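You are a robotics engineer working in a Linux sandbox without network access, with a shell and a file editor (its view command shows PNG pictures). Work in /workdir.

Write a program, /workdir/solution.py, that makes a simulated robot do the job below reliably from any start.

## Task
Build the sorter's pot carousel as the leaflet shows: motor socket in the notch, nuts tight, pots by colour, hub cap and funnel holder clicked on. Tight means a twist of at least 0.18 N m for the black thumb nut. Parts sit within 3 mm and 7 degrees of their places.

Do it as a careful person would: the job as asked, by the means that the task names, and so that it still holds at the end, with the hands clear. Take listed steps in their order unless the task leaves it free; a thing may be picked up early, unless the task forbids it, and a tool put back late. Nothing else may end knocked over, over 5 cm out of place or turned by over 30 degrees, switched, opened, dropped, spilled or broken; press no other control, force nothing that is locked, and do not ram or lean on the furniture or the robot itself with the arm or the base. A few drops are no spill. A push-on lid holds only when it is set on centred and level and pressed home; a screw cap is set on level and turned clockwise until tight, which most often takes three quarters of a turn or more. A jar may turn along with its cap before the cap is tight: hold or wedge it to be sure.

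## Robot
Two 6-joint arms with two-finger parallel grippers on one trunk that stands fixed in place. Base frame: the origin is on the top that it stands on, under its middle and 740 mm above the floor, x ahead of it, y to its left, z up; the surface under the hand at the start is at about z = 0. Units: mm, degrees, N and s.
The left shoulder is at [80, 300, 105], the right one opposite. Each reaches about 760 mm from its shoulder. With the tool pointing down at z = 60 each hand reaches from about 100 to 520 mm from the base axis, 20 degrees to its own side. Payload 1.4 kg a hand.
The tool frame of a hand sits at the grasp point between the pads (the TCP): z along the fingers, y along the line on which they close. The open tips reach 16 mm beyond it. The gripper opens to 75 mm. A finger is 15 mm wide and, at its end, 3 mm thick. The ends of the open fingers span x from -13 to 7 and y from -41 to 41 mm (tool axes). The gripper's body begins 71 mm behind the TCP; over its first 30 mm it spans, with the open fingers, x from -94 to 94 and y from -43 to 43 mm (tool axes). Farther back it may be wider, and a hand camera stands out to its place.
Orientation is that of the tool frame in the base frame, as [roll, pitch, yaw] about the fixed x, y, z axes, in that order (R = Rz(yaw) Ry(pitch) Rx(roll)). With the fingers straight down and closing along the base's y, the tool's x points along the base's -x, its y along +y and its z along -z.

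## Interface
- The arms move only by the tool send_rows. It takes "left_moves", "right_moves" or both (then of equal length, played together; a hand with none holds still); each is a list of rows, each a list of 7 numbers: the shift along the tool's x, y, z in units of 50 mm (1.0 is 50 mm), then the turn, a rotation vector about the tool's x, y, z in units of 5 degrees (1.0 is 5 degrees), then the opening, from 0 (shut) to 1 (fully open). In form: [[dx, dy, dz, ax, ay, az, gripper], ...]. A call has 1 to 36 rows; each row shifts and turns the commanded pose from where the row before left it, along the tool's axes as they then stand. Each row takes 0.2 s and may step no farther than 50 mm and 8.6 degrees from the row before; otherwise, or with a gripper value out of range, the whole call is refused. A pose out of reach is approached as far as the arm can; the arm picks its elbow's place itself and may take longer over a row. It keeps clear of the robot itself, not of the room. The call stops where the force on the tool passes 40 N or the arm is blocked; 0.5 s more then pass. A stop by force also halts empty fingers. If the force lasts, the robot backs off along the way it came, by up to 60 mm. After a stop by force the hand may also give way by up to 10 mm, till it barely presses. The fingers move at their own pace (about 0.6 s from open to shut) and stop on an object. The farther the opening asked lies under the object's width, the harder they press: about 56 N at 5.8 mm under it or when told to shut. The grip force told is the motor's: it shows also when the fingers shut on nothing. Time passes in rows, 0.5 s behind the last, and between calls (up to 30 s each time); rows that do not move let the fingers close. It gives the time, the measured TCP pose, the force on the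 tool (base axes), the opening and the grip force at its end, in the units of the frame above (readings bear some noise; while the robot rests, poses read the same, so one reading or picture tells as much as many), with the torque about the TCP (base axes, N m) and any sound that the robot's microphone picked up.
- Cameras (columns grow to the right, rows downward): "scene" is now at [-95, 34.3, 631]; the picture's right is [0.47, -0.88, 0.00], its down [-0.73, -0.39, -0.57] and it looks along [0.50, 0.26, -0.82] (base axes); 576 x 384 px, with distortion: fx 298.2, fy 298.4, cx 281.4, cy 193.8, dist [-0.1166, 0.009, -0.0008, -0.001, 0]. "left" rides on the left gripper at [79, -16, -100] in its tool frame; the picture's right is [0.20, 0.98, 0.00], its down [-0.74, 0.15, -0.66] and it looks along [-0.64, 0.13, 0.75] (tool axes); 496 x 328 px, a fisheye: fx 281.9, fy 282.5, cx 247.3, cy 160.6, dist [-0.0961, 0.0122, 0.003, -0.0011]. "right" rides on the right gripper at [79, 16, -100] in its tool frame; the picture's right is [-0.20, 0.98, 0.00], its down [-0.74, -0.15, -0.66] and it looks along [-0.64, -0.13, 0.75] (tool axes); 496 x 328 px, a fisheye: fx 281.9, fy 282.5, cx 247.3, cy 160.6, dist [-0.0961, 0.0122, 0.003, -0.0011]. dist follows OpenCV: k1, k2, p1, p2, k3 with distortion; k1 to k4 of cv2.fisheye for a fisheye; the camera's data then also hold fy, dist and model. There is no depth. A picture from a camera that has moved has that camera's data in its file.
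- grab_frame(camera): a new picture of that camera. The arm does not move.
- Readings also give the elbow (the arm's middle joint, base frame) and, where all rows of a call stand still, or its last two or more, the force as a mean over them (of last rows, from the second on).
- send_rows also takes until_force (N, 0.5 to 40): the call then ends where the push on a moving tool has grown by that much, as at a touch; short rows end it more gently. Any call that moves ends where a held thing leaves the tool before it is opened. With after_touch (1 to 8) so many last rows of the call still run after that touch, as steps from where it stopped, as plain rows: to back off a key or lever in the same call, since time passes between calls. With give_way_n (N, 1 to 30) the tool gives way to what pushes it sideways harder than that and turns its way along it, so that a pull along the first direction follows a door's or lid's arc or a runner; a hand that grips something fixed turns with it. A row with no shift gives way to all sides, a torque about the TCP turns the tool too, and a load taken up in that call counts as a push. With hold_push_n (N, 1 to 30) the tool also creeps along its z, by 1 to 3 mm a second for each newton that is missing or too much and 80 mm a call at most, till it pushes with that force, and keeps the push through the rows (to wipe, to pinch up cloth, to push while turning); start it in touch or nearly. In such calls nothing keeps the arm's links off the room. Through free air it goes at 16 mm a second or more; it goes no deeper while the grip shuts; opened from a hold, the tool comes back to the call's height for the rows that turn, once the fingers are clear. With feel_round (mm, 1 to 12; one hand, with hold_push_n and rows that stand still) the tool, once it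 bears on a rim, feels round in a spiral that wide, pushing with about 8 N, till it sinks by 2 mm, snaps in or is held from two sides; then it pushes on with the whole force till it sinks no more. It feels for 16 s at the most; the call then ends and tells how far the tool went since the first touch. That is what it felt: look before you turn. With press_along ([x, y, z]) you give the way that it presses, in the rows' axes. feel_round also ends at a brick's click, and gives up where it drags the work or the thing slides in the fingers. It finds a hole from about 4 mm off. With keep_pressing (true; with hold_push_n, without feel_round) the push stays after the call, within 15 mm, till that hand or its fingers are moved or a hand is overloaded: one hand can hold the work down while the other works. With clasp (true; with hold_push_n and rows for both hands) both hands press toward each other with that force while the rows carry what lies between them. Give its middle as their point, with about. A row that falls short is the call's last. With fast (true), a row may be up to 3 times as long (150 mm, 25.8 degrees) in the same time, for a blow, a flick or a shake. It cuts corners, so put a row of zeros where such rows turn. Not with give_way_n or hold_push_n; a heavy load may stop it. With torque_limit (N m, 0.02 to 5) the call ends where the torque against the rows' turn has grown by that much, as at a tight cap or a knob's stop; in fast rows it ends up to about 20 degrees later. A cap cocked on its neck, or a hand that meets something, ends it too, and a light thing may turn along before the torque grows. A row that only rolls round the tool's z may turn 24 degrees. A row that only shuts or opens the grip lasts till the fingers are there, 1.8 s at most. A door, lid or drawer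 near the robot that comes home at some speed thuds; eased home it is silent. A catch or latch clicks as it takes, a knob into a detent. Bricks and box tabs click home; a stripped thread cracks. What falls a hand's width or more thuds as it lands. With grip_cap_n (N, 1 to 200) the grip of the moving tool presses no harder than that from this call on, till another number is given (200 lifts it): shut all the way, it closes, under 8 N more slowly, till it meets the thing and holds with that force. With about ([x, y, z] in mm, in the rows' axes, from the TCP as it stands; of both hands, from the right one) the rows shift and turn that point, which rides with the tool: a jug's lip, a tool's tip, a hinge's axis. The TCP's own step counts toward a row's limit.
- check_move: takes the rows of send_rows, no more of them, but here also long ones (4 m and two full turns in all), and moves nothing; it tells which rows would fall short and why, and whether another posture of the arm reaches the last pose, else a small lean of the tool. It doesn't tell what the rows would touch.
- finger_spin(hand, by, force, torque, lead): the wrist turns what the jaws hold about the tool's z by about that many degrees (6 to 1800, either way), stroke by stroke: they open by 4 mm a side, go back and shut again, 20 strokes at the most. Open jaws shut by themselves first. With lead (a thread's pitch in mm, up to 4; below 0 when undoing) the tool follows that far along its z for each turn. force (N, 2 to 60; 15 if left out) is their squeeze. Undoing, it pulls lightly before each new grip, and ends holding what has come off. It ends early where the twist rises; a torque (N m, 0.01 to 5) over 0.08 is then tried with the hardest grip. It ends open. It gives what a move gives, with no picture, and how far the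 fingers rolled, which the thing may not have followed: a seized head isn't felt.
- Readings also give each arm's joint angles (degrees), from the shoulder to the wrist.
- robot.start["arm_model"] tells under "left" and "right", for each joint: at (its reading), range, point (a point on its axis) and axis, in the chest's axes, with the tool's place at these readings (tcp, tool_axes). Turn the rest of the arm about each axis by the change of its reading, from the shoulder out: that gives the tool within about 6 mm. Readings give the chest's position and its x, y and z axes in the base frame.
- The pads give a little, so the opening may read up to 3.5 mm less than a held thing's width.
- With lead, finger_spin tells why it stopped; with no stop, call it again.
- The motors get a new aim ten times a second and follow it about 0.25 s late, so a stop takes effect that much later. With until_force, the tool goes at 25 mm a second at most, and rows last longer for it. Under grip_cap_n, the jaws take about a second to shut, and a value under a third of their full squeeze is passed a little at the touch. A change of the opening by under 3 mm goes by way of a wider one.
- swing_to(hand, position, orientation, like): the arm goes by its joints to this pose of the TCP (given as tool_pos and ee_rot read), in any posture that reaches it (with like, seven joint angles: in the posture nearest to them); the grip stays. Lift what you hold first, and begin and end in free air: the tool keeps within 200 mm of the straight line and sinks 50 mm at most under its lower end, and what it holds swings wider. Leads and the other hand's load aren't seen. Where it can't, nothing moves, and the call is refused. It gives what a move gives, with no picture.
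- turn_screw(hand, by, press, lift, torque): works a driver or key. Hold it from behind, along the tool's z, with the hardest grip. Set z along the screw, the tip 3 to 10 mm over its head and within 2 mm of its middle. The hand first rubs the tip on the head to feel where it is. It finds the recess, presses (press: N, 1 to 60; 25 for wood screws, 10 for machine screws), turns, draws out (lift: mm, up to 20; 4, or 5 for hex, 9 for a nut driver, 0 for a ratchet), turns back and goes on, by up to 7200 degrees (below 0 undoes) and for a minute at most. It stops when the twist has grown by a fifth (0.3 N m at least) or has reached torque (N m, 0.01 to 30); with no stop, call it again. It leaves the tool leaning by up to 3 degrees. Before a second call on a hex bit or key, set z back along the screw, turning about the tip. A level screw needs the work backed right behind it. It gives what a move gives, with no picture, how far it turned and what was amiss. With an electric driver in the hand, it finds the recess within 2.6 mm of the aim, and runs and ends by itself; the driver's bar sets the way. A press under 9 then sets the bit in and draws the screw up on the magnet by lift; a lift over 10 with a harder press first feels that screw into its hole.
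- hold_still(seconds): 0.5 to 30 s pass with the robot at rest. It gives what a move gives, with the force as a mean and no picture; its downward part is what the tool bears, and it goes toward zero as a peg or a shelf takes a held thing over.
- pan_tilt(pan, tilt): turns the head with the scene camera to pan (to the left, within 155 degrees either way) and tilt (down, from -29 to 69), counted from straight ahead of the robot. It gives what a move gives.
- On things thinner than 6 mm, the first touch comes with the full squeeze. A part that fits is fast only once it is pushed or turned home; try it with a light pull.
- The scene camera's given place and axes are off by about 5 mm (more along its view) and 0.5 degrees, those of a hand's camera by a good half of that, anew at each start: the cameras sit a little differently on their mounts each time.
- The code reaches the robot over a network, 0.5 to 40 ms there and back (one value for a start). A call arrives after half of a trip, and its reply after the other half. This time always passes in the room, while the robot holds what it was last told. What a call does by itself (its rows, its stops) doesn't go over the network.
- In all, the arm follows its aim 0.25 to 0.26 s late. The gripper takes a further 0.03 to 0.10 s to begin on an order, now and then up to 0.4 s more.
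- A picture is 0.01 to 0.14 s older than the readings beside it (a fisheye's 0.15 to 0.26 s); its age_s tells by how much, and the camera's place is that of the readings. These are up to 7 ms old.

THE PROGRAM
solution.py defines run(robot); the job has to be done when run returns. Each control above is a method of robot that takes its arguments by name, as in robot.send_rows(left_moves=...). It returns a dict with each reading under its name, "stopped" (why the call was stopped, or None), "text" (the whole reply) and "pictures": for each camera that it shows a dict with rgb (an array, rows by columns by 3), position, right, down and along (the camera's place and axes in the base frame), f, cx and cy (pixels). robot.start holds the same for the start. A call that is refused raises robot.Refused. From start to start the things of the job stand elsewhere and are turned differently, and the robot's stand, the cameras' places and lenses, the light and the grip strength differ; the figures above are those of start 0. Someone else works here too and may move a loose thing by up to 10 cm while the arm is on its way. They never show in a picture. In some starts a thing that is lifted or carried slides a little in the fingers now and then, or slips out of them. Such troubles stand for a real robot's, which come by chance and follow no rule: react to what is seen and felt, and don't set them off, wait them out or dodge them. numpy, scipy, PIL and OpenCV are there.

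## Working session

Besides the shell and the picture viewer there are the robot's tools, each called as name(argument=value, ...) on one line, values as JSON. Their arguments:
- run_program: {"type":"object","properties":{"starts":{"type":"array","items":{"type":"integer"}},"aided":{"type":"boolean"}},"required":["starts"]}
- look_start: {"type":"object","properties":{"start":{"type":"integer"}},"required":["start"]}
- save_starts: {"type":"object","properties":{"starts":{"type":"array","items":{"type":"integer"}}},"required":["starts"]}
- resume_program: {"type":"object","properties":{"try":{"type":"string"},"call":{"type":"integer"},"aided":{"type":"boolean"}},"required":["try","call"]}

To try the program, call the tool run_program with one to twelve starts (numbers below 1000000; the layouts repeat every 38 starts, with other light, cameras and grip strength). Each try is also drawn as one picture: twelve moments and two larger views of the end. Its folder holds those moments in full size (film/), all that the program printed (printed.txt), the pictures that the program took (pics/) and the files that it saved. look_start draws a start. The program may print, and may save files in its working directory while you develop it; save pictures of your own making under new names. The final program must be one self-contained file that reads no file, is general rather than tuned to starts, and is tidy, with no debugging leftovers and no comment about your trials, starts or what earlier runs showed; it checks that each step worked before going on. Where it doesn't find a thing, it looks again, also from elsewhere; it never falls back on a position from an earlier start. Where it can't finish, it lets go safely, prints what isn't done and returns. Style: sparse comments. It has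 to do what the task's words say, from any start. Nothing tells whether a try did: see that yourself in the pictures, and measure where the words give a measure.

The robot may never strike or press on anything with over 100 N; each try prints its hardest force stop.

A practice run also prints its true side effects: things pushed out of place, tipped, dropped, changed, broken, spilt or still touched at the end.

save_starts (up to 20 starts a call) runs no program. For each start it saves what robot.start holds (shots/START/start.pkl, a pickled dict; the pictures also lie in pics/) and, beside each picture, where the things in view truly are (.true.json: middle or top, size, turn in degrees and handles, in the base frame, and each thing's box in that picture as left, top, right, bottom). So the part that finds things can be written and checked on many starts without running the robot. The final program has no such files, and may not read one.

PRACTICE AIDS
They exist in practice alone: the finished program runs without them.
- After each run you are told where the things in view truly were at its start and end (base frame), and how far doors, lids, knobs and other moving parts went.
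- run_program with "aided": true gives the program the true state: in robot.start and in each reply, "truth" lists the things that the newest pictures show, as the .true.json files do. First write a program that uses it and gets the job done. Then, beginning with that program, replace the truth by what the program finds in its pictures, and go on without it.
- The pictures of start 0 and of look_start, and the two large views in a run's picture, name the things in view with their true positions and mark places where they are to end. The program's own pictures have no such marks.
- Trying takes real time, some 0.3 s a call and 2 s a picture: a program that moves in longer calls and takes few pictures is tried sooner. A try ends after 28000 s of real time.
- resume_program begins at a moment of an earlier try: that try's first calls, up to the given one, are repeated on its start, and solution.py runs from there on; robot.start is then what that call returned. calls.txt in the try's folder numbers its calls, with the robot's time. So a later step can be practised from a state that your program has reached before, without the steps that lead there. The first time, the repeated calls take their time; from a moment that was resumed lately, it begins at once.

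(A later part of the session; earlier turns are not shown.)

```bash
cd /workdir; cat prog/10_geom.py prog/20_shapes.py
```

```text
"""Builds the pot carousel: finds the parts by their shapes, then sets each one in place under the hand's camera."""
import cv2
import numpy as np
from scipy.spatial.transform import Rotation

# ---------------------------------------------------------------- geometry and kinematics (mm, degrees)

SIDE = {'left': 1.0, 'right': -1.0}
OTHER = {'left': 'right', 'right': 'left'}
LOW = np.array([-148., -88, 2, -88, 2, -118])
HIGH = np.array([173., 118, 175, 88, 178, 118])
norm = np.linalg.norm


def shift(x=0.0, y=0.0, z=0.0):
    p = np.stack(np.broadcast_arrays(x, y, z), -1)
    T = np.tile(np.eye(4), p.shape[:-1] + (1, 1))
    T[..., :3, 3] = p
    return T


def spin(axis, angle):
    a, i, j = np.radians(angle), (axis + 1) % 3, (axis + 2) % 3
    T = np.tile(np.eye(4), np.shape(a) + (1, 1))
    T[..., i, i] = T[..., j, j] = np.cos(a)
    T[..., j, i], T[..., i, j] = np.sin(a), -np.sin(a)
    return T


def rx(angle):
    return spin(0, angle)


def ry(angle):
    return spin(1, angle)


def rz(angle):
    return spin(2, angle)


def frame(R, p=(0, 0, 0)):
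    T = np.eye(4)
    T[:3, :3], T[:3, 3] = R, p
    return T


def inv(T):
    return np.linalg.inv(T)


def apply(T, P):
    return P @ np.swapaxes(T[..., :3, :3], -1, -2) + (T[..., None, :3, 3] if T.ndim > 2 else T[:3, 3])


def unit(v):
    return v / (norm(v, axis=-1, keepdims=True) + 1e-12)


def wrap(a, period=360.0):
    return (a + period / 2) % period - period / 2


def ramp(v, lo, hi):
    return np.clip((v - lo) / (hi - lo), 0, 1)


def twist(v):
    """The pose of a shift and a rotation vector."""
    return frame(Rotation.from_rotvec(v[3:], degrees=True).as_matrix(), v[:3])


def untwist(T):
    return np.r_[T[:3, 3], Rotation.from_matrix(T[:3, :3]).as_rotvec(degrees=True)]


def adjoint(T):
    A = np.kron(np.eye(2), T[:3, :3])
    A[:3, 3:] = np.radians(np.cross(T[:3, 3], T[:3, :3].T).T)
    return A


def heading(T):
    return np.degrees(np.arctan2(T[..., 1, 0] - T[..., 0, 1], T[..., 0, 0] + T[..., 1, 1]))


def tilt(T):
    return np.degrees(np.arccos(np.clip(T[..., 2, 2], -1, 1)))


LINKS = [shift(60, 0, 64.1), shift(20, 0, 41), shift(0, 0, 264), shift(-60, 0, 245), shift(0, 0, 74.1), shift()]
TCP = shift(44, 0, 166.3)
AXES = [2, 1, 1, 1, 0, 2]


def chain(hand, q):
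    """Frames of the six links and of the tool."""
    s = SIDE[hand]
    angles = (q - (0, 0, 0, 0, 90, 0)) * (-s, 1, 1, 1, -s, -s)
    frames = [shift(0, 300 * s, 0)]
    for j in range(6):
        frames.append(frames[-1] @ LINKS[j] @ spin(AXES[j], angles[..., j]))
    return frames[1:] + [frames[-1] @ TCP]


def fk(hand, q):
    return chain(hand, q)[-1]


def joint_axes(hand, q):
    """Points on the joints' axes, and their directions."""
    s, frames = SIDE[hand], chain(hand, q)[:6]
    directions = np.array([T[:3, k] for T, k in zip(frames, AXES)]) * np.c_[[-s, 1, 1, 1, -s, -s]]
    return np.array([T[:3, 3] for T in frames]), directions


def jacobian(hand, q, point):
    """Shift of a point that rides with the tool, and the tool's turn, for a degree of each joint."""
    at, direction = joint_axes(hand, q)
    return np.c_[np.radians(np.cross(direction, point - at)), direction].T


def ik(hand, T):
    """Joint angles for tool poses; NaN where the arm is too short."""
    s = SIDE[hand]
    w = (T @ inv(TCP))[..., :3, 3] - (60, 300 * s, 105.1)
    azimuth = np.degrees(np.arctan2(w[..., 1], w[..., 0]))
    M = rz(-azimuth) @ T
    pitch = np.arctan2(M[..., 0, 2], M[..., 2, 2])
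    u, v = np.hypot(w[..., 0], w[..., 1]) - 20 - 74.1 * np.sin(pitch), w[..., 2] - 74.1 * np.cos(pitch)
    fore = np.hypot(60, 245)
    c = (u * u + v * v - 264 ** 2 - fore ** 2) / (2 * 264 * fore)
    bend = np.arccos(np.where(np.abs(c) < 0.985, c, np.nan))
    q2 = np.degrees(np.arctan2(u, v) - np.arctan2(fore * np.sin(bend), 264 + fore * c))
    q3 = np.degrees(bend + np.arctan2(60, 245))
    return np.stack([-s * azimuth, q2, q3, wrap(np.degrees(pitch) - q2 - q3),
                     90 + s * np.degrees(np.arcsin(np.clip(M[..., 1, 2], -1, 1))),
                     -s * np.degrees(np.arctan2(M[..., 1, 0], M[..., 1, 1]))], -1)


def slack(q):
    """Degrees left to the nearest joint limit."""
    return np.nan_to_num(np.minimum(q - LOW, HIGH - q).min(-1), nan=-90.0)


def outreach(q):
    """How far the wrist lies ahead of the first joint's axis."""
    a, b, c = np.moveaxis(np.radians(np.cumsum(q[..., 1:4], -1)), -1, 0)
    return 20 + 264 * np.sin(a) + 245 * np.sin(b) - 60 * np.cos(b) + 74.1 * np.sin(c)


def gravity(hand, q, load):
    """The weight's torque on each joint in N m, with a load in kg at the TCP."""
    frames, (at, direction) = chain(hand, q), joint_axes(hand, q)
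    masses = [(1, 1.47, (0, 0, 132)), (2, 0.98, (-54, 0, 121)), (3, 0.47, (0, 0, 55)), (4, 0.4, (0, 0, 0)),
              (5, 0.73, (12, 0, 70)), (6, load, (0, 0, 0))]
    torque = np.zeros(6)
    for link, mass, centre in masses:
        lever = apply(frames[link], np.array(centre)) - at
        torque[:link + 1] += (direction * np.cross(lever, (0, 0, -9.81e-3 * mass))).sum(1)[:link + 1]
    return torque


def camera_mount(hand):
    s = SIDE[hand]
    along = unit(np.array([-0.6438, 0.1297 * s, 0.7541]))
    down = unit(np.cross(along, (0.1996 * s, 0.9799, 0.0019 * s)))
    return frame(np.c_[np.cross(down, along), down, along], (78.7, -15.6 * s, -100.1))


# ---------------------------------------------------------------- shapes: skins to see, solids to keep clear of

PAINTS = ['none', 'teal', 'orange', 'red', 'yellow', 'green', 'blue', 'brass', 'black', 'dark', 'plain']


def ring(r, z, x=0.0, y=0.0, n=32):
    a, r = np.arange(n) * 2 * np.pi / n, r * (1 + 3.3 / n ** 2)
    return np.c_[x + r * np.cos(a), y + r * np.sin(a), np.full(n, float(z))]


def square(hx, hy, z, x=0.0, y=0.0, n=4):
    a = (np.arange(n) + (0.5 if n == 4 else 0)) * 2 * np.pi / n
    m = np.maximum(np.abs(np.cos(a)), np.abs(np.sin(a)))
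    return np.c_[x + hx * np.cos(a) / m, y + hy * np.sin(a) / m, np.full(n, float(z))]


def rounded(hx, hy, r, z, n=3):
    a = np.radians(np.linspace(0, 90, n))
    corner = np.c_[hx - r + r * np.cos(a), hy - r + r * np.sin(a), np.full(n, float(z))]
    return np.vstack([corner, corner[::-1] * (-1, 1, 1), corner * (-1, -1, 1), corner[::-1] * (1, -1, 1)])


def skin(loops, paint):
    """Quads between loops that run from the bottom's middle, up the outside, to the top's middle."""
    L = np.array(loops, float)
    M = np.roll(L, -1, 1)
    quads = np.stack([L[:-1], M[:-1], M[1:], L[1:]], 2)
    paint = [paint] * len(quads) if isinstance(paint, str) else paint
    return quads, np.repeat([[PAINTS.index(p)] for p in paint], L.shape[1], 1)


def lathe(profile, paint, x=0.0, y=0.0, n=32):
    return skin([ring(r, z, x, y, n) for r, z in profile], paint)


def tube(inner, outer, z0, z1, paint, x=0.0, y=0.0, n=32):
    return lathe([(inner, z0), (outer, z0), (outer, z1), (inner, z1), (inner, z0)], paint, x, y, n)


def rod(r, z0, z1, paint, x=0.0, y=0.0, n=24):
    return lathe([(0, z0), (r, z0), (r, z1), (0, z1)], paint, x, y, n)


def block(x0, x1, y0, y1, z0, z1, paint):
    x, y, hx, hy = (x0 + x1) / 2, (y0 + y1) / 2, (x1 - x0) / 2, (y1 - y0) / 2
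    return skin([square(k * hx, k * hy, z, x, y) for k, z in ((0, z0), (1, z0), (1, z1), (0, z1))], paint)


def box(x0, x1, y0, y1, z0, z1, corner=0.0):
    return [(x0 + x1) / 2, (y0 + y1) / 2, (z0 + z1) / 2, (x1 - x0) / 2, (y1 - y0) / 2, (z1 - z0) / 2, corner]


def drum(r, z0, z1, x=0.0, y=0.0):
    return box(x - r, x + r, y - r, y + r, z0, z1, r)


class Shape:
    def __init__(self, skins):
        faces, paints, ends, sides, n = [], [], [], [], 0
        for quads, paint in skins:
            k = n + np.arange(paint.size).reshape(paint.shape)
            n += paint.size
            faces.append(quads.reshape(-1, 4, 3))
            paints.append(paint.ravel())
            ends += [quads[:, :, :2].reshape(-1, 2, 3), quads[:, :, 1:3].reshape(-1, 2, 3)]
            sides += [np.c_[k.ravel(), np.roll(k, 1, 0).ravel()], np.c_[k.ravel(), np.roll(k, -1, 1).ravel()]]
        self.skins, self.faces, self.paint = skins, np.vstack(faces), np.concatenate(paints)
        self.ends, self.sides = np.vstack(ends), np.vstack(sides)
        self.normal = unit(np.cross(self.faces[:, 2] - self.faces[:, 0], self.faces[:, 3] - self.faces[:, 1]))
        self.level = (self.faces.mean(1) * self.normal).sum(1)
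        a, b = self.sides.T
        self.sharp = ((self.normal[a] * self.normal[b]).sum(1) < 0.8) | (self.paint[a] != self.paint[b])
        self.points = np.unique(self.faces.reshape(-1, 3).round(2), axis=0)
        self.middle = (self.points.min(0) + self.points.max(0)) / 2
        self.radius = norm(self.points - self.middle, axis=1).max()

    def facing(self, eye):
        return self.normal @ eye > self.level

    def cast(self, eye, rays):
        """Distance and face of the first hit along unit rays from the eye."""
        dist, face = np.full(len(rays), np.inf), np.zeros(len(rays), int)
        c = self.middle - eye
        near = np.flatnonzero(c @ c - np.maximum(rays @ c, 0) ** 2 < self.radius ** 2 if norm(c) > self.radius
                              else np.ones(len(rays)))
        if len(near):
            front = np.flatnonzero(self.facing(eye))
            V, d = self.faces[front] - eye, rays[near].astype(np.float32)
            W = np.cross(V, np.roll(V, -1, 1)).astype(np.float32)
            i, j = np.nonzero((d @ W[:, 0].T <= 0) & (d @ W[:, 1].T <= 0) & (d @ W[:, 2].T <= 0) & (d @ W[:, 3].T <= 0))
            N = self.normal[front[j]]
            t = (self.level[front[j]] - N @ eye) / np.minimum((rays[near[i]] * N).sum(1), -1e-9)
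            order = np.argsort(-t)
            dist[near[i[order]]], face[near[i[order]]] = t[order], front[j[order]]
        return dist, face


def joined(shapes):
    return Shape([(apply(T, quads), paint) for shape, T in shapes for quads, paint in shape.skins])


def finger_shape(side):
    rows = [(-72, 3, -85, 3, 27, 27), (-38.1, 6.75, -54.5, 2.75, 18, 16), (-11.15, 6.65, -29.7, 0.98, 6.95, 6),
            (3.67, 6.73, -16.2, 0.11, 4.3, 3), (15.9, 5.95, -4.74, 0.09, 2.79, 1.5)]
    L = np.array([[(f, i, z), (f, o, z), (b, ob, z), (b, i, z)] for z, f, b, i, o, ob in rows])
    L = np.array([[L[0].mean(0)] * 4, *L, [L[-1].mean(0)] * 4]) * (1, side, 1)
    return Shape([skin(L[:, ::side], 'dark')])


FINGERS = {side: finger_shape(side) for side in (-1, 1)}
PALM = Shape([block(-90, 4, -66, 66, -105, -61, 'dark')])
BRACKET = Shape([block(0, 100, -36, 36, -130, -88, 'dark'), block(-85, 0, -42, 42, -165, -105, 'dark')])
LIMBS = [Shape([skin([rounded(k * hx, k * hy, k * 14, z, 2) + (x, 0, 0)
                      for k, (z, x, hx, hy) in zip([0, *[1] * len(rows), 0], [rows[0], *rows, rows[-1]])], 'dark')]) for rows in (
    [(-15, 0, 34, 34), (30, 15, 38, 38), (68, 20, 25, 38)], [(0, 0, 30, 34), (110, 0, 25, 26), (250, 0, 30, 34)],
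    [(-36, 0, 22, 38), (0, -15, 48, 42), (50, -45, 46, 40), (110, -60, 28, 32), (270, -60, 30, 32)],
    [(-34, 0, 34, 40), (100, 0, 34, 40)], [(-34, 0, 58, 36), (45, 0, 58, 36)])]
FOOT = Shape([block(-39, 39, -103, 103, 0, 5, 'dark'), rod(36, 5, 50, 'dark', n=12)])
MAST = Shape([rod(62, 0, 40, 'dark', -20, n=12)])


class Grip:
    """The fingers close across the part's y turned by an azimuth, so far ahead of a point and so deep past it."""

    def __init__(self, point, width, depth, azimuths=range(0, 360, 15), leans=range(-24, 49, 6), ahead=0, cost=0.0):
        self.point, self.width, self.depth, self.ahead = np.array(point, float), width, depth, ahead
        self.azimuths, self.leans, self.cost = list(azimuths), list(leans), cost + (ahead / 25) ** 2

    def pose(self, azimuth, lean):
        return shift(*self.point) @ rz(azimuth) @ shift(self.ahead) @ ry(180.0 - lean) @ shift(-0.5, 0, self.depth - 16)


class Kind:
    """What a part looks like and how it is held; turns is the number of yaws that look alike, 0 if round."""

    def __init__(self, skins, solids, paint=None, grips=(), turns=1, mass=0.02, rough=False):
        self.shape, self.solids, self.paint = Shape(skins), np.array(solids, float), paint
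        self.grips, self.turns, self.mass, self.rough = grips, turns, mass, rough


def base_kind():
    skins = [block(-40, 90, -25, 25, 0, 5, 'plain'), block(-85, 135, -70, 70, 5, 20.8, 'plain'),
             block(-32, 32, -63, -49, 20.8, 21, 'plain'),
             block(-25.4, 25.4, 22, 25.4, 20.8, 34.2, 'teal'), block(95.6, 128.4, -19.5, 19.5, 20.8, 25, 'teal'),
             block(103.1, 120.9, -8.9, 8.9, 25, 171, 'plain'), block(106.1, 117.9, -5.9, 5.9, 171, 186.3, 'plain')]
    solids = [box(-85, 135, -70, 70, 0, 21), box(-26, 26, -26, 26, 21, 35), box(95, 129, -20, 20, 21, 25),
              box(103, 121, -9, 9, 21, 171), box(106, 118, -6, 6, 171, 187)]
    for s in (-1, 1):
        skins += [block(*sorted((22 * s, 25.4 * s)), -25.4, 22, 20.8, 34.2, 'teal'),
                  block(*sorted((10.2 * s, 22 * s)), -25.4, -22, 20.8, 34.2, 'teal'),
                  lathe([(0, 20.8), (6, 20.8), (6, 61), (2.8, 61), (2.8, 73.4), (0, 73.4)], 'plain', 50 * s, n=16)]
        solids += [drum(6, 21, 61, 50 * s), drum(3, 61, 74, 50 * s)]
    return Kind(skins, solids, 'teal')


def motor_kind():
    body = [rounded(21, 21, 3.2, z, 2) * (k, k, 1) for k, z in ((0, 0), (1, 0), (1, 9.1), (1, 30.6), (1, 40), (0, 40))]
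    skins = [skin(body, ['plain', 'plain', 'dark', 'plain', 'plain']), rod(10.25, 40.1, 65.9, 'brass'),
             block(-6.9, 6.9, -6.9, 6.9, 65.9, 85.9, 'brass'), rod(3.5, 85.9, 97, 'plain', n=16),
             block(-7.8, 7.8, -27.9, -21, 0, 8.7, 'plain'), block(-14.2, 14.2, -21.2, -21, 11.9, 27.9, 'plain')]
    solids = [box(-21, 21, -21, 21, 0, 40), box(-8, 8, -28, -21, 0, 9), drum(10, 40, 86), drum(3.5, 86, 97)]
    return Kind(skins, solids, 'brass', [Grip((0, 0, 56), 20.5, 9)], mass=0.3)


def plate_kind():
    skins = [skin([ring(r, 0, x, n=24), square(half, 20.9, 0, x, n=24), square(half, 20.9, 6, x, n=24),
                   ring(r, 6, x, n=24), ring(r, 0, x, n=24)], 'teal')
             for x, half, r in ((0, 38, 11.9), (-50, 12, 3.7), (50, 12, 3.7))]
    grips = [Grip((0, 0, 3), 42, depth, (0, 180), ahead=x, cost=cost)
             for depth, cost in ((5.5, 0), (1.8, 0.5), (0.2, 2)) for x in (0, -14, 14, -28, 28)]
    return Kind(skins, [box(-62, 62, -21, 21, 0, 6)], 'teal', grips, 2, 0.035)


def turntable_kind():
    hole = [square(7.1, 7.1, z, n=64) for z in (0, 22)]
    outside = [ring(r, z, n=64) for r, z in ((88.1, 0), (88.1, 4), (17, 4), (17, 22))]
    seats = [(59, 0), (0, 59), (-59, 0), (0, -59)]
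    skins = [skin([hole[0], *outside, hole[1], hole[0]], 'plain')] + [tube(21.6, 24.3, 4, 11.2, 'plain', *p) for p in seats]
    solids = [drum(88, 0, 4), drum(17, 4, 22)] + [drum(24.5, 4, 11, *p) for p in seats]
    return Kind(skins, solids, None, [Grip((0, 0, 15), 34, 7)], 4, 0.12)


def holder_kind():
    socket = skin([square(k, k, z) for k, z in ((6.2, 0), (11, 0), (11, 20), (6.2, 20), (6.2, 0))], 'teal')
    skins = [tube(21.8, 26.8, 0, 6.4, 'teal', -53), block(-29, -11, -8, 8, 0, 6.4, 'teal'), socket]
    solids = [drum(27, 0, 6.5, -53), box(-29, -11, -8, 8, 0, 6.5), box(-11, 11, -11, 11, 0, 20)]
    grips = [Grip((0, 0, 11.5), 22, 7, (0, 180)), Grip((0, 0, 14.5), 22, 5, (90, 270)),
             Grip((-53, 0, 3.2), 53.6, -0.5, [a + b for a in (0, 180) for b in range(-45, 46, 15)], cost=7)]
    return Kind(skins, solids, 'teal', grips)


def funnel_kind():
    profile = [(7, 0), (9, 0), (9, 5.8), (21, 22), (21, 31.8), (24, 31.8), (24, 46), (22, 46), (19.2, 22), (7, 5.8), (7, 0)]
    solids = [drum(10, 0, 8), drum(16, 8, 16), drum(21, 16, 32), drum(24, 32, 46)]
    grips = [Grip((0, 0, 39.5), 48, 5.5, leans=[*range(-108, -24, 12), *range(-24, 48, 6), *range(48, 120, 12)]),
             Grip((0, 0, 38), 48, 3, leans=[*range(-156, -119, 12), *range(120, 157, 12)])]
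    return Kind([lathe(profile, 'orange')], solids, 'orange', grips, 0)


def pot_kind(colour):
    return Kind([lathe([(0, 0), (19.8, 0), (22.4, 36), (20.2, 36), (0, 16)], colour)], [drum(20.5, 0, 12), drum(22, 12, 36)],
                colour, [Grip((0, 0, 29), 43, 9)], 0)


def nut_kind():
    profile = [(3.6, 0), (9.3, 0), (9.3, 4), (12.6, 4), (12.6, 14), (3.6, 14), (3.6, 0)]
    return Kind([lathe(profile, 'black', n=24)], [drum(9.5, 0, 4), drum(13, 4, 14)], 'black',
                [Grip((0, 0, 9.5), 25.5, 4.5)], 0)


def cap_kind():
    profile = [(0, 0), (8.2, 0), (8.2, 3.3), (11.8, 3.3), (11.8, 16), (0, 16)]
    return Kind([lathe(profile, 'orange')], [drum(8.5, 0, 4), drum(12, 4, 16)], 'orange', [Grip((0, 0, 10), 24, 5.5)], 0)


def tray_kind(turns, skins=(), solids=()):
    loops = [rounded(140 - k, 145 - k, 12 - k, z) for k, z in ((0, 0), (0, 10), (2.5, 10), (2.5, 4))]
    walls = [box(-140, 140, *sorted((141 * s, 145 * s)), 0, 10) for s in (-1, 1)]
    walls += [box(*sorted((136 * s, 140 * s)), -145, 145, 0, 10) for s in (-1, 1)]
    return Kind([skin([loops[0] * (0, 0, 1), *loops, loops[-1] * (0, 0, 1)], 'plain'), *skins],
                [box(-140, 140, -145, 145, 0, 4), *walls, *solids], turns=turns, rough=True)


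COLOURS = {'blue': 270, 'green': 180, 'yellow': 90, 'red': 0}
KINDS = {
    'base': base_kind(), 'motor': motor_kind(), 'plate': plate_kind(), 'turntable': turntable_kind(),
    'holder': holder_kind(), 'funnel': funnel_kind(), 'first nut': nut_kind(), 'second nut': nut_kind(),
    'cap': cap_kind(),
    **{f'{colour} pot': pot_kind(colour) for colour in COLOURS},
    'grey tray': tray_kind(2),
    'white tray': tray_kind(1, [tube(21, 24, 4, 40, 'plain', 88, -88)],
                            [drum(25, 4, 40, 88, -88), box(-38, 22, -4, 4, 4, 12), box(-38, 22, 66, 74, 4, 12)]),
    'basket': Kind([skin([rounded(170 * k, 130 * k, 25 * k, z) for k, z in ((0, 0), (0.93, 0), (1, 80), (0, 80))], 'plain')],
                   [box(-170, 170, -130, 130, 0, 80, 20), box(-140, 140, -100, 100, 80, 125, 40)], turns=2, rough=True),
    'leaflet': Kind([block(0, 2, -210, 210, 0, 297, 'plain')], [box(0, 40, -210, 210, 0, 297)], rough=True),
}
```

```bash
cd /workdir; cat prog/30_view.py prog/40_world.py
```

```text
# ---------------------------------------------------------------- pictures

HUES = {'teal': (178, 22, 0.15, 0.4), 'orange': (20, 12, 0.45, 0.75), 'red': (356, 14, 0.35, 0.65), 'yellow': (47, 12, 0.45, 0.75),
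        'green': (125, 30, 0.2, 0.5), 'blue': (222, 18, 0.4, 0.7), 'brass': (44, 14, 0.2, 0.85)}


def sample(image, uv):
    flat = uv.reshape(-1, 1, 2) if uv.ndim == 2 else uv.reshape(-1, uv.shape[-2], 2)
    if flat.size == 0:
        return np.zeros(uv.shape[:-1] + image.shape[2:])
    out = cv2.remap(image, flat.astype(np.float32), None, cv2.INTER_LINEAR, borderMode=cv2.BORDER_REPLICATE)
    return out.reshape(uv.shape[:-1] + image.shape[2:])


def cast(scene, rays):
    """Distance, paint, normal and number of the first shape that each ray meets; all in the camera's axes."""
    dist, normal = np.full(len(rays), 1e4), np.zeros((len(rays), 3))
    paint, which = np.zeros(len(rays), int), np.full(len(rays), -1)
    for k, (shape, T) in enumerate(scene):
        d, face = shape.cast(-T[:3, 3] @ T[:3, :3], rays @ T[:3, :3])
        hit = np.flatnonzero(d < dist)
        dist[hit], paint[hit], which[hit] = d[hit], shape.paint[face[hit]], k
        normal[hit] = shape.normal[face[hit]] @ T[:3, :3].T
    return dist, paint, normal, which


class View:
    def __init__(self, camera, data, posture):
        self.camera, self.posture, self.rgb = camera, posture, np.ascontiguousarray(data['rgb'])
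        self.h, self.w = self.rgb.shape[:2]
        self.f = np.array([data['f'], data.get('fy', data['f'])], float)
        self.c = np.array([data['cx'], data['cy']], float)
        self.dist, self.fisheye = np.array(data.get('dist', np.zeros(5)), float), data.get('model') == 'fisheye'
        u, _, vt = np.linalg.svd(np.array([data['right'], data['down'], data['along']], float).T)
        self.told = frame(u @ vt, data['position'])
        rgb = cv2.GaussianBlur(self.rgb.astype(np.float32), (0, 0), 0.6)
        self.img = rgb / max(np.percentile(rgb.max(2), 80), 20).astype(np.float32)
        y = self.img @ np.float32([0.3, 0.5, 0.2])
        self.tone = np.dstack([y, (self.img[..., 0] - y) * 0.9, (self.img[..., 2] - y) * 0.9])
        self.hsv = cv2.cvtColor(self.img + np.float32(0.02), cv2.COLOR_RGB2HSV)
        self.open = np.ones((self.h, self.w), np.float32)
        if self.fisheye:
            self.open[norm(np.dstack(np.mgrid[:self.h, :self.w][::-1]) - self.c, axis=2) > 262] = 0
        self.keys = {}

    def pixels(self, P):
        """Pixels of points in the camera's axes."""
        x, y, z, k = P[..., 0], P[..., 1], P[..., 2], self.dist
        if self.fisheye:
            r = np.hypot(x, y) + 1e-9
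            t = np.arctan2(r, z)
            s = np.minimum(t, 1.45) ** 2
            g = t * (1 + s * (k[0] + s * (k[1] + s * (k[2] + s * k[3])))) / r
            return np.stack([x * g, y * g], -1) * self.f + self.c
        x, y = x / np.maximum(z, 0.01), y / np.maximum(z, 0.01)
        s = np.minimum(x * x + y * y, 3.0)
        g = 1 + s * (k[0] + s * (k[1] + s * k[4]))
        return np.stack([x * g + 2 * k[2] * x * y + k[3] * (s + 2 * x * x),
                         y * g + 2 * k[3] * x * y + k[2] * (s + 2 * y * y)], -1) * self.f + self.c

    def rays(self, uv):
        target = (np.asarray(uv, float) - self.c) / self.f
        v = target.copy()
        for _ in range(8):
            r = norm(v, axis=-1, keepdims=True) + 1e-9
            d = np.concatenate([v / r * np.sin(r), np.cos(r)] if self.fisheye else [v, np.ones_like(r)], -1)
            v = v + 1.15 * (target - (self.pixels(d) - self.c) / self.f)
        return unit(d)

    def shows(self, uv, rim=3):
        inside = np.all((uv > rim) & (uv < (self.w - 1 - rim, self.h - 1 - rim)), -1)
        return inside & (sample(self.open, np.clip(uv, -9, 999)) > 0.9)

    def key(self, paint):
        """How much each pixel looks like the paint, 0 to 1; None for a paint with no colour of its own."""
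        if paint not in self.keys:
            h, s, v = np.moveaxis(self.hsv, 2, 0)
            key = None
            if paint in HUES:
                hue, width, pale, full = HUES[paint]
                key = ramp(np.abs(wrap(h - hue)), 1.3 * width, 0.7 * width) * ramp(s, pale, full)
            elif paint == 'black':
                r, g, b = np.moveaxis(self.img, 2, 0)
                light = np.maximum(r, g)
                around = np.clip(1.15 * cv2.morphologyEx(light, cv2.MORPH_CLOSE, np.ones((61, 61))), 0.3, 1)
                key = ramp(light / around, 0.66, 0.3) * ramp(r - b, 0.2, 0.1) * ramp(np.maximum(g - r, (b - r) / 2), 0.24, 0.15)
            elif paint == 'dark':
                key = ramp(v, 0.85, 0.25)
            self.keys[paint] = None if key is None else key.astype(np.float32)
        return self.keys[paint]

    def outline(self, shape, T, others=(), most=300):
        """Points on the edges of a shape that should show here: place, direction, and the paints to either side."""
        eye = inv(T)[:3, 3]
        front = shape.facing(eye)[shape.sides]
        e = np.flatnonzero((front[:, 0] != front[:, 1]) | (shape.sharp & front[:, 0]))
        A, B = shape.ends[e, 0], shape.ends[e, 1]
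        mid = (A + B) / 2 - eye
        run = np.r_[0, np.cumsum(norm(np.cross(B - A, mid), axis=1) / (mid * mid).sum(1) * self.f[0])]
        at = np.arange(0.7, run[-1], np.clip(run[-1] / most / 3, 1.5, 12))
        k = np.searchsorted(run, at) - 1
        P, along = A[k] + (B - A)[k] * ((at - run[k]) / np.diff(run)[k])[:, None], unit(B - A)[k]
        C = apply(T, P)
        ok = self.shows(self.pixels(C)) & (C[:, 2] > 10)
        P, C, along = P[ok], C[ok], along[ok]
        ray = unit(C)
        across = unit(np.cross(ray, along @ T[:3, :3].T)) / self.f[0]
        hits = cast([(shape, T), *others], np.vstack([ray + across * s for s in (-0.03, 0.03, -1.2, 1.2)]))
        dist, paint, normal, which = (a.reshape(4, len(P), *a.shape[1:]) for a in hits)
        dist = dist - norm(C, axis=1)
        ok = (np.abs(dist[:2].min(0)) < 1.2) & (dist[2:].min(0) > -12) & ((paint[0] != paint[1]) | (paint[2] == paint[3]))
        for a, b in ((0, 1), (2, 3)):
            apart = (which[a] != which[b]) & (paint[a] == PAINTS.index('plain'))
            ok &= (paint[a] != paint[b]) | apart | ((normal[a] * normal[b]).sum(1) < 0.8)
        ok = np.flatnonzero(ok)
        ok = ok[::max(1, round(len(ok) / most))]
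        return P[ok], along[ok], paint[2:].T[ok]

    def traces(self, T, P, along):
        """Pixels of edge points, the edges' normals, and the slopes along these with a twist of the shape."""
        C = apply(T, P)
        uv = self.pixels(C)
        D = np.stack([(self.pixels(C + 0.01 * T[:3, k]) - uv) / 0.01 for k in range(3)], 2)
        n = unit(np.einsum('nij,nj->ni', D, along))[:, ::-1] * (-1, 1)
        g = np.einsum('ni,nij->nj', n, D)
        return uv, n, np.c_[g, np.radians(np.cross(P, g))]

    def contrasts(self, paints):
        """For each coloured paint on just one side of edge points: its key, those points, and that side."""
        for p in np.unique(paints):
            side = (paints[:, 0] == p).astype(float) - (paints[:, 1] == p)
            if self.key(PAINTS[p]) is not None and side.any():
                yield self.key(PAINTS[p]), side != 0, side[side != 0]

    def match(self, uv, n, paints, sigma):
        """Offsets along the normals to the likeliest edges, their strengths, and which of them have a colour."""
        reach = int(2.5 * sigma) + 2
        s = np.arange(-2 * reach - 6, 2 * reach + 7) / 2
        line, beside = uv[:, None] + s[:, None] * n[:, None], n[:, None, ::-1] * (-1, 1)
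        tone = sum(sample(self.tone, line + beside * k) for k in (-1.0, 0.0, 1.0)) / 3
        power = norm(tone[:, 8:-4] - tone[:, 4:-8], axis=2)
        gate, keyed = np.zeros(power.shape), np.zeros(len(n), bool)
        for key, m, side in self.contrasts(paints):
            k = sample(key, line[m])
            change = (k[:, 1:-11] + k[:, 3:-9] - k[:, 9:-3] - k[:, 11:-1]) / 2 * side[:, None]
            gate[m], keyed = np.maximum(gate[m], ramp(change, 0.05, 0.4)), keyed | m
        gate[~keyed] = 1
        peak = (power[:, 1:-1] >= power[:, :-2]) & (power[:, 1:-1] > power[:, 2:]) & self.shows(line[:, 7:-7], 1)
        value = (power / (power + 0.1) * gate * ramp(power, 0.015, 0.04))[:, 1:-1] * peak
        i, k = np.arange(len(n)), np.argmax(value * np.exp(-0.5 * (s[7:-7] / (sigma + 1)) ** 2), 1)
        a, b, c = power[i, k], power[i, k + 1], power[i, k + 2]
        return s[k + 7] + 0.25 * np.clip((c - a) / (2 * b - a - c + 1e-6), -1, 1), value[i, k], keyed

    def best_shifts(self, uv, n, paints, spread, count):
        """Shifts in the picture, within a covariance, that lay the edge points on the most contrast."""
        reach = min(3 * np.sqrt(np.diag(spread).max()) + 2, 90)
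        step = max(1.0, reach / 18)
        grid = np.dstack(np.meshgrid(*[np.arange(-reach, reach + 0.1, step)] * 2))
        few = slice(None, None, max(1, len(uv) // 130))
        spots, n, paints = grid.reshape(-1, 1, 2) + uv[few], n[few], paints[few]
        gap = n * max(1.5, step)

        def change(image, m):
            image = cv2.GaussianBlur(image, (0, 0), 0.6 * step)
            return sample(image, spots[:, m] - gap[m]) - sample(image, spots[:, m] + gap[m])

        power = norm(change(self.tone, slice(None)), axis=2)
        value = 0.3 * power / (power + 0.15)
        for key, m, side in self.contrasts(paints):
            value[:, m] += change(key, m) * side
        value = (value * self.shows(spots)).mean(1).reshape(grid.shape[:2])
        value = (value - np.median(value)) * np.exp(-0.06 * ((grid @ inv(spread + np.eye(2))) * grid).sum(2))
        peaks = value >= cv2.dilate(value, np.ones((5, 5)))
        return grid[peaks][np.argsort(-value[peaks])[:count]]

    def refine(self, shape, T, prior, others=(), only=None):
        """Fits a shape's pose to the edges, from a guess with a covariance; None if too little of it shows."""
        def edges(y):
            P, along, paints = self.outline(shape, T @ twist(y), others)
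            m = slice(None) if only is None else only(P, paints)
            return P[m], along[m], paints[m]

        first = edges(np.zeros(6))
        if len(first[0]) < 12:
            return None
        uv, n, J = self.traces(T, *first[:2])
        sigma, starts, centre = np.sqrt(((J @ prior) * J).sum(1).mean()), [np.zeros(6)], first[0].mean(0)
        if sigma > 2.5:
            at = self.pixels(apply(T, centre))
            D = np.array([self.pixels(apply(T @ twist(0.01 * e), centre)) - at for e in np.eye(6)]).T / 0.01
            gain = prior @ D.T @ inv(D @ prior @ D.T + 0.1 * np.eye(2))
            starts = [gain @ s for s in self.best_shifts(uv, n, first[2], D @ prior @ D.T, 2)]
            sigma = np.sqrt(((J @ (prior - gain @ D @ prior)) * J).sum(1).mean() + (sigma / 6) ** 2)
        fits = [Fit(self, T, y, prior, edges, np.clip(sigma, 1.2, 7)) for y in starts]
        return max(fits, key=lambda fit: fit.score - 0.004 * fit.surprise)


class Fit:
    """A pose T in the camera's axes, the information that the picture gives on it, and how well the edges agree."""

    def __init__(self, view, T, y, prior, edges, sigma):
        self.T, self.score, self.surprise, self.count = T, 0.0, 0.0, 0
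        for k, s in enumerate(np.r_[np.geomspace(sigma, 1.0, 3 + int(sigma)), 0.8, 0.8]):
            if k % 3 == 0:
                P, along, paints = edges(y)
                if len(P) < 12:
                    return
            uv, n, J = view.traces(T @ twist(y), P, along)
            d, strength, keyed = view.match(uv, n, paints, s)
            w = strength * np.where(keyed, 1, 0.5) / (1 + (d / (0.7 * s)) ** 2) / (0.9 * s) ** 2
            J = np.c_[J, (paints[:, 1] == 0).astype(float) - (paints[:, 0] == 0)]
            H, b = J.T @ (J * w[:, None]), J.T @ (d * w)
            swell = H[:6, 6] / (H[6, 6] + 0.3 ** -2)
            H, b = H[:6, :6] - np.outer(swell, H[6, :6]), b[:6] - swell * b[6]
            step = np.linalg.solve(np.eye(6) + prior @ H, prior @ b - y)
            y = y + step
        hit = ramp(np.abs(d), 1.8, 0.8) * ramp(strength, 0.08, 0.3)
        self.T, self.H, self.b, self.count = T @ twist(y), H, b - H @ step, len(P)
        self.score = np.average(hit, weights=np.where(keyed, 1, 0.3))
        self.surprise = y @ np.linalg.solve(prior + 1e-6 * np.eye(6), y)


# ---------------------------------------------------------------- the estimate of arms, cameras and parts

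PLAY = np.array([0.15, 0.13, 0.13, 0.17, 0.17, 0.22])
OFFSETS = np.array([0.6, 0.7, 0.7, 2.5, 2.0, 2.8])
FLEX = np.array([0, 0.04, 0.03, 0.55, 0.45, 0])


class Trouble(Exception):
    pass


class Lost(Trouble):
    def __init__(self, part):
        super().__init__(f'the {part.name} is not where it was')
        self.part = part


class Node:
    """A pose T from a parent (a node, a hand or None for the room), and six numbers of the state that correct it."""

    def __init__(self, index, name=None, kind=None):
        self.at, self.name, self.kind = slice(index, index + 6), name, kind
        self.parent = self.T = None
        self.sure = False


class World:
    """One Kalman filter: per arm the joints' offsets, flex and play; then the cameras' and the parts' poses."""

    def __init__(self):
        self.arm = {'left': 0, 'right': 18}
        self.cameras = {name: Node(36 + 6 * k) for k, name in enumerate([*SIDE, 'scene'])}
        self.feet = {'left': Node(54), 'right': Node(60)}
        self.parts = {name: Node(66 + 6 * k, name, kind) for k, (name, kind) in enumerate(KINDS.items())}
        self.x = np.zeros(66 + 6 * len(KINDS))
        self.P = np.zeros((len(self.x),) * 2)
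        self.q, self.opening, self.hands = {}, {}, list(SIDE)
        for hand, k in self.arm.items():
            self.x[k + 6:k + 12] = FLEX
            self.P[k:k + 18, k:k + 18] = np.diag(np.r_[OFFSETS, 0.4 * FLEX, PLAY] ** 2)
            self.put(self.feet[hand], shift(60, 300 * SIDE[hand], 0), (10, 8, 5, 0.4, 0.4, 0.01))
            self.x[self.feet[hand].at] = 0, 0, 0, 0, -0.95, 0
            self.put(self.cameras[hand], camera_mount(hand), (1.7, 1.7, 3.3, 0.2, 0.2, 0.2), hand)
        self.put(self.cameras['scene'], np.eye(4), (3.5, 3.5, 7, 0.4, 0.4, 0.4))

    def known(self):
        return [part for part in self.parts.values() if part.T is not None]

    def held(self, hand):
        return next((part for part in self.known() if part.parent == hand), None)

    def put(self, node, T, sigma, parent=None):
        node.T, node.parent = T, parent
        self.x[node.at] = self.P[node.at] = self.P[:, node.at] = 0
        self.loosen(node, sigma)

    def loosen(self, node, sigma):
        """Adds doubt about a node's pose, along and about its parent's axes."""
        R = np.kron(np.eye(2), node.T[:3, :3])
        self.P[node.at, node.at] += R.T @ np.diag(np.square(sigma)) @ R

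    def renewed(self, hand, q):
        """The state's slice for an arm's play, and the share of it that is new once the arm has moved to q."""
        moved = np.abs(q - self.q.get(hand, q))
        fresh = np.minimum(0.5 * np.minimum(np.maximum(moved - 0.08, 0) / 0.6, 1) + moved.max() / 40, 1)
        return slice(self.arm[hand] + 12, self.arm[hand] + 18), fresh

    def read(self, hand, q, opening):
        play, fresh = self.renewed(hand, q)
        keep = np.sqrt(1 - fresh)
        self.x[play] *= keep
        self.P[play] *= keep[:, None]
        self.P[:, play] *= keep
        self.P[play, play] += np.diag(fresh * PLAY ** 2)
        self.q[hand], self.opening[hand] = q, opening

    def errors(self, hand, q):
        """The matrix that gives true minus read joint angles from the state."""
        part, E = self.held(hand), np.zeros((6, len(self.x)))
        torque = gravity(hand, q, part.kind.mass if part else 0.0)
        E[:, self.arm[hand]:self.arm[hand] + 18] = np.c_[np.eye(6), np.diag(torque), np.eye(6)]
        return E

    def true_joints(self, hand, q=None):
        q = self.q[hand] if q is None else q
        return q + self.errors(hand, q) @ self.x

    def joints(self, hand, T):
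        """The readings at which the tool will truly be at T."""
        q, x = ik(hand, inv(self.root(hand)) @ T), self.x.copy()
        if np.isnan(q).any():
            raise Trouble('a pose is out of reach')
        guess = q - self.errors(hand, q) @ x
        play, fresh = self.renewed(hand, guess)
        x[play] *= np.sqrt(1 - fresh)
        return q - self.errors(hand, guess) @ x

    def root(self, hand):
        return self.pose(self.feet[hand]) @ inv(self.feet[hand].T)

    def link(self, node):
        """A node's pose in the room, and its twist for a change of the state."""
        if node is None:
            return np.eye(4), np.zeros((6, len(self.x)))
        if isinstance(node, str):
            E, root = self.errors(node, self.q[node]), self.root(node)
            q = self.q[node] + E @ self.x
            return root @ fk(node, q), self.link(self.feet[node])[1] + adjoint(root) @ jacobian(node, q, 0) @ E
        T, B = self.link(node.parent)
        T = T @ node.T @ twist(self.x[node.at])
        B[:, node.at] += adjoint(T)
        return T, B

    def pose(self, node):
        if isinstance(node, str):
            return self.root(node) @ fk(node, self.true_joints(node))
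        return np.eye(4) if node is None else self.pose(node.parent) @ node.T @ twist(self.x[node.at])

    def between(self, a, b):
        """The pose of b from a, and its twist in b's axes for a change of the state."""
        (A, Ba), (B, Bb) = self.link(a), self.link(b)
        return inv(A) @ B, adjoint(inv(B)) @ (Bb - Ba)

    def attach(self, node, parent, turn=0.0):
        """Gives a node another parent, and may turn its axes about its z."""
        T, B = self.between(parent, node)
        T, B = T @ rz(turn), adjoint(rz(-turn)) @ B
        self.P[node.at] = B @ self.P
        self.P[:, node.at] = self.P @ B.T
        node.T, node.parent, self.x[node.at] = T, parent, 0

    def update(self, a, b, T, H, push=np.zeros(6)):
        """Takes in that b lies at T from a, with the information H."""
        before = self.x.copy()
        for _ in range(3):
            now, B = self.between(a, b)
            PB = self.P @ B.T
            gain = PB @ inv(np.eye(6) + H @ B @ PB)
            self.x = before + gain @ (H @ (untwist(inv(now) @ T) + B @ (self.x - before)) + push)
        self.P -= gain @ H @ PB.T
        self.P = (self.P + self.P.T) / 2

    def tie(self, a, b, T, sigma):
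        """Takes in that b lies at T from a, with these doubts along and about a's axes."""
        R = np.kron(np.eye(2), T[:3, :3])
        self.update(a, b, T, R.T @ np.diag(1 / np.square(sigma)) @ R)

    def centre(self, part, hand, point):
        """Takes in that the shut fingers have brought a point of the part, and its axis, into their middle."""
        T = self.between(hand, part)[0]
        n = T[1, :3]
        J = np.array([np.r_[n, np.radians(np.cross(point, n))] / 0.3, np.r_[0, 0, 0, np.cross((0, 0, 1), n)] / 1.5])
        off = np.array([apply(T, point)[1] / 0.3, np.degrees(n[2]) / 1.5])
        self.update(hand, part, T, J.T @ J, -J.T @ off)

    def camera(self, view):
        node = self.cameras[view.camera]
        if view.camera == 'scene':
            node.T = view.told
        return node

    def family(self, part):
        """A part and all that is mounted on it."""
        return [part] + [p for child in self.known() if child.parent is part for p in self.family(child)]

    def scene(self, view, without=()):
        """The shapes that may hide things in a view, in its camera's axes."""
        shapes = [(part.kind.shape, self.pose(part)) for part in self.known() if part not in without]
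        for hand, (q, opening) in view.posture.items():
            frames = self.root(hand) @ np.array(chain(hand, self.true_joints(hand, q)))
            shapes += [(FINGERS[s], frames[6] @ shift(0, s * opening / 2, 0)) for s in FINGERS] + [(PALM, frames[6])]
            shapes += [(FOOT, self.pose(self.feet[hand])), *zip(LIMBS[:2] if hand == view.camera else LIMBS, frames)]
            shapes += [] if hand == view.camera else [(BRACKET, frames[6])]
        back = inv(self.pose(self.camera(view)))
        return [(shape, back @ T) for shape, T in shapes + [(MAST, np.eye(4))]]

    def view(self, camera, data):
        return View(camera, data, {hand: (self.q[hand], self.opening[hand]) for hand in SIDE})

    def take_in(self, view, node, fit, doubt):
        soften = inv(np.eye(6) + fit.H @ np.diag(np.square(doubt)))
        self.update(self.camera(view), node, fit.T, soften @ fit.H, soften @ fit.b)

    def in_sight(self, view, part):
        T = self.between(self.camera(view), part)[0]
        return len(view.outline(part.kind.shape, T, self.scene(view, [part]))[0]) > 60

    def see(self, view, part, stray=None, loose=None):
        """Corrects the estimate by a part's edges, if they show in place or where loose may have strayed. Gives a score."""
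        T, B = self.between(self.camera(view), part)
        others, loose = self.scene(view, [part]), loose or part
        doubt = np.array([2, 2, 2, 1, 1, 1] if part.kind.rough else [0.15] * 6)
        prior = B @ self.P @ B.T + np.diag(doubt ** 2)
        fit = view.refine(part.kind.shape, T, prior, others)
        score = fit.score if fit and fit.surprise < 30 else 0.0
        if stray is not None and score < 0.8:
            D = B[:, loose.at] @ np.kron(np.eye(2), loose.T[:3, :3]).T * stray
            wide = view.refine(part.kind.shape, T, prior + D @ D.T, others)
            if wide and wide.surprise < 30 and wide.count > 45 and wide.score > max(score + 0.08, 0.58):
                fit, score = wide, wide.score
                self.loosen(loose, stray)
        if score < (0.6 if stray is None else 0.5) or fit.count < 14 + 11 * view.fisheye:
            return 0.0
        self.take_in(view, part, fit, doubt)
        return score

    def see_fingers(self, view):
        """Finds the camera's true place on the hand from the outline of the open fingers."""
        hand, half = view.camera, self.opening[view.camera] / 2
        pair = joined([(FINGERS[s], shift(0, s * half, 0)) for s in FINGERS])
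        T, B = self.between(self.cameras[hand], hand)
        doubt = np.array([0.25, 0.15, 0.25, 0.2, 0.2, 0.2])
        fit = view.refine(pair, T, B @ self.P @ B.T + np.diag(doubt ** 2),
                          only=lambda P, paints: (paints.min(1) == 0) & (P[:, 2] > -34))
        if fit is None or fit.score < 0.7:
            return False
        self.take_in(view, hand, fit, doubt)
        return True
```

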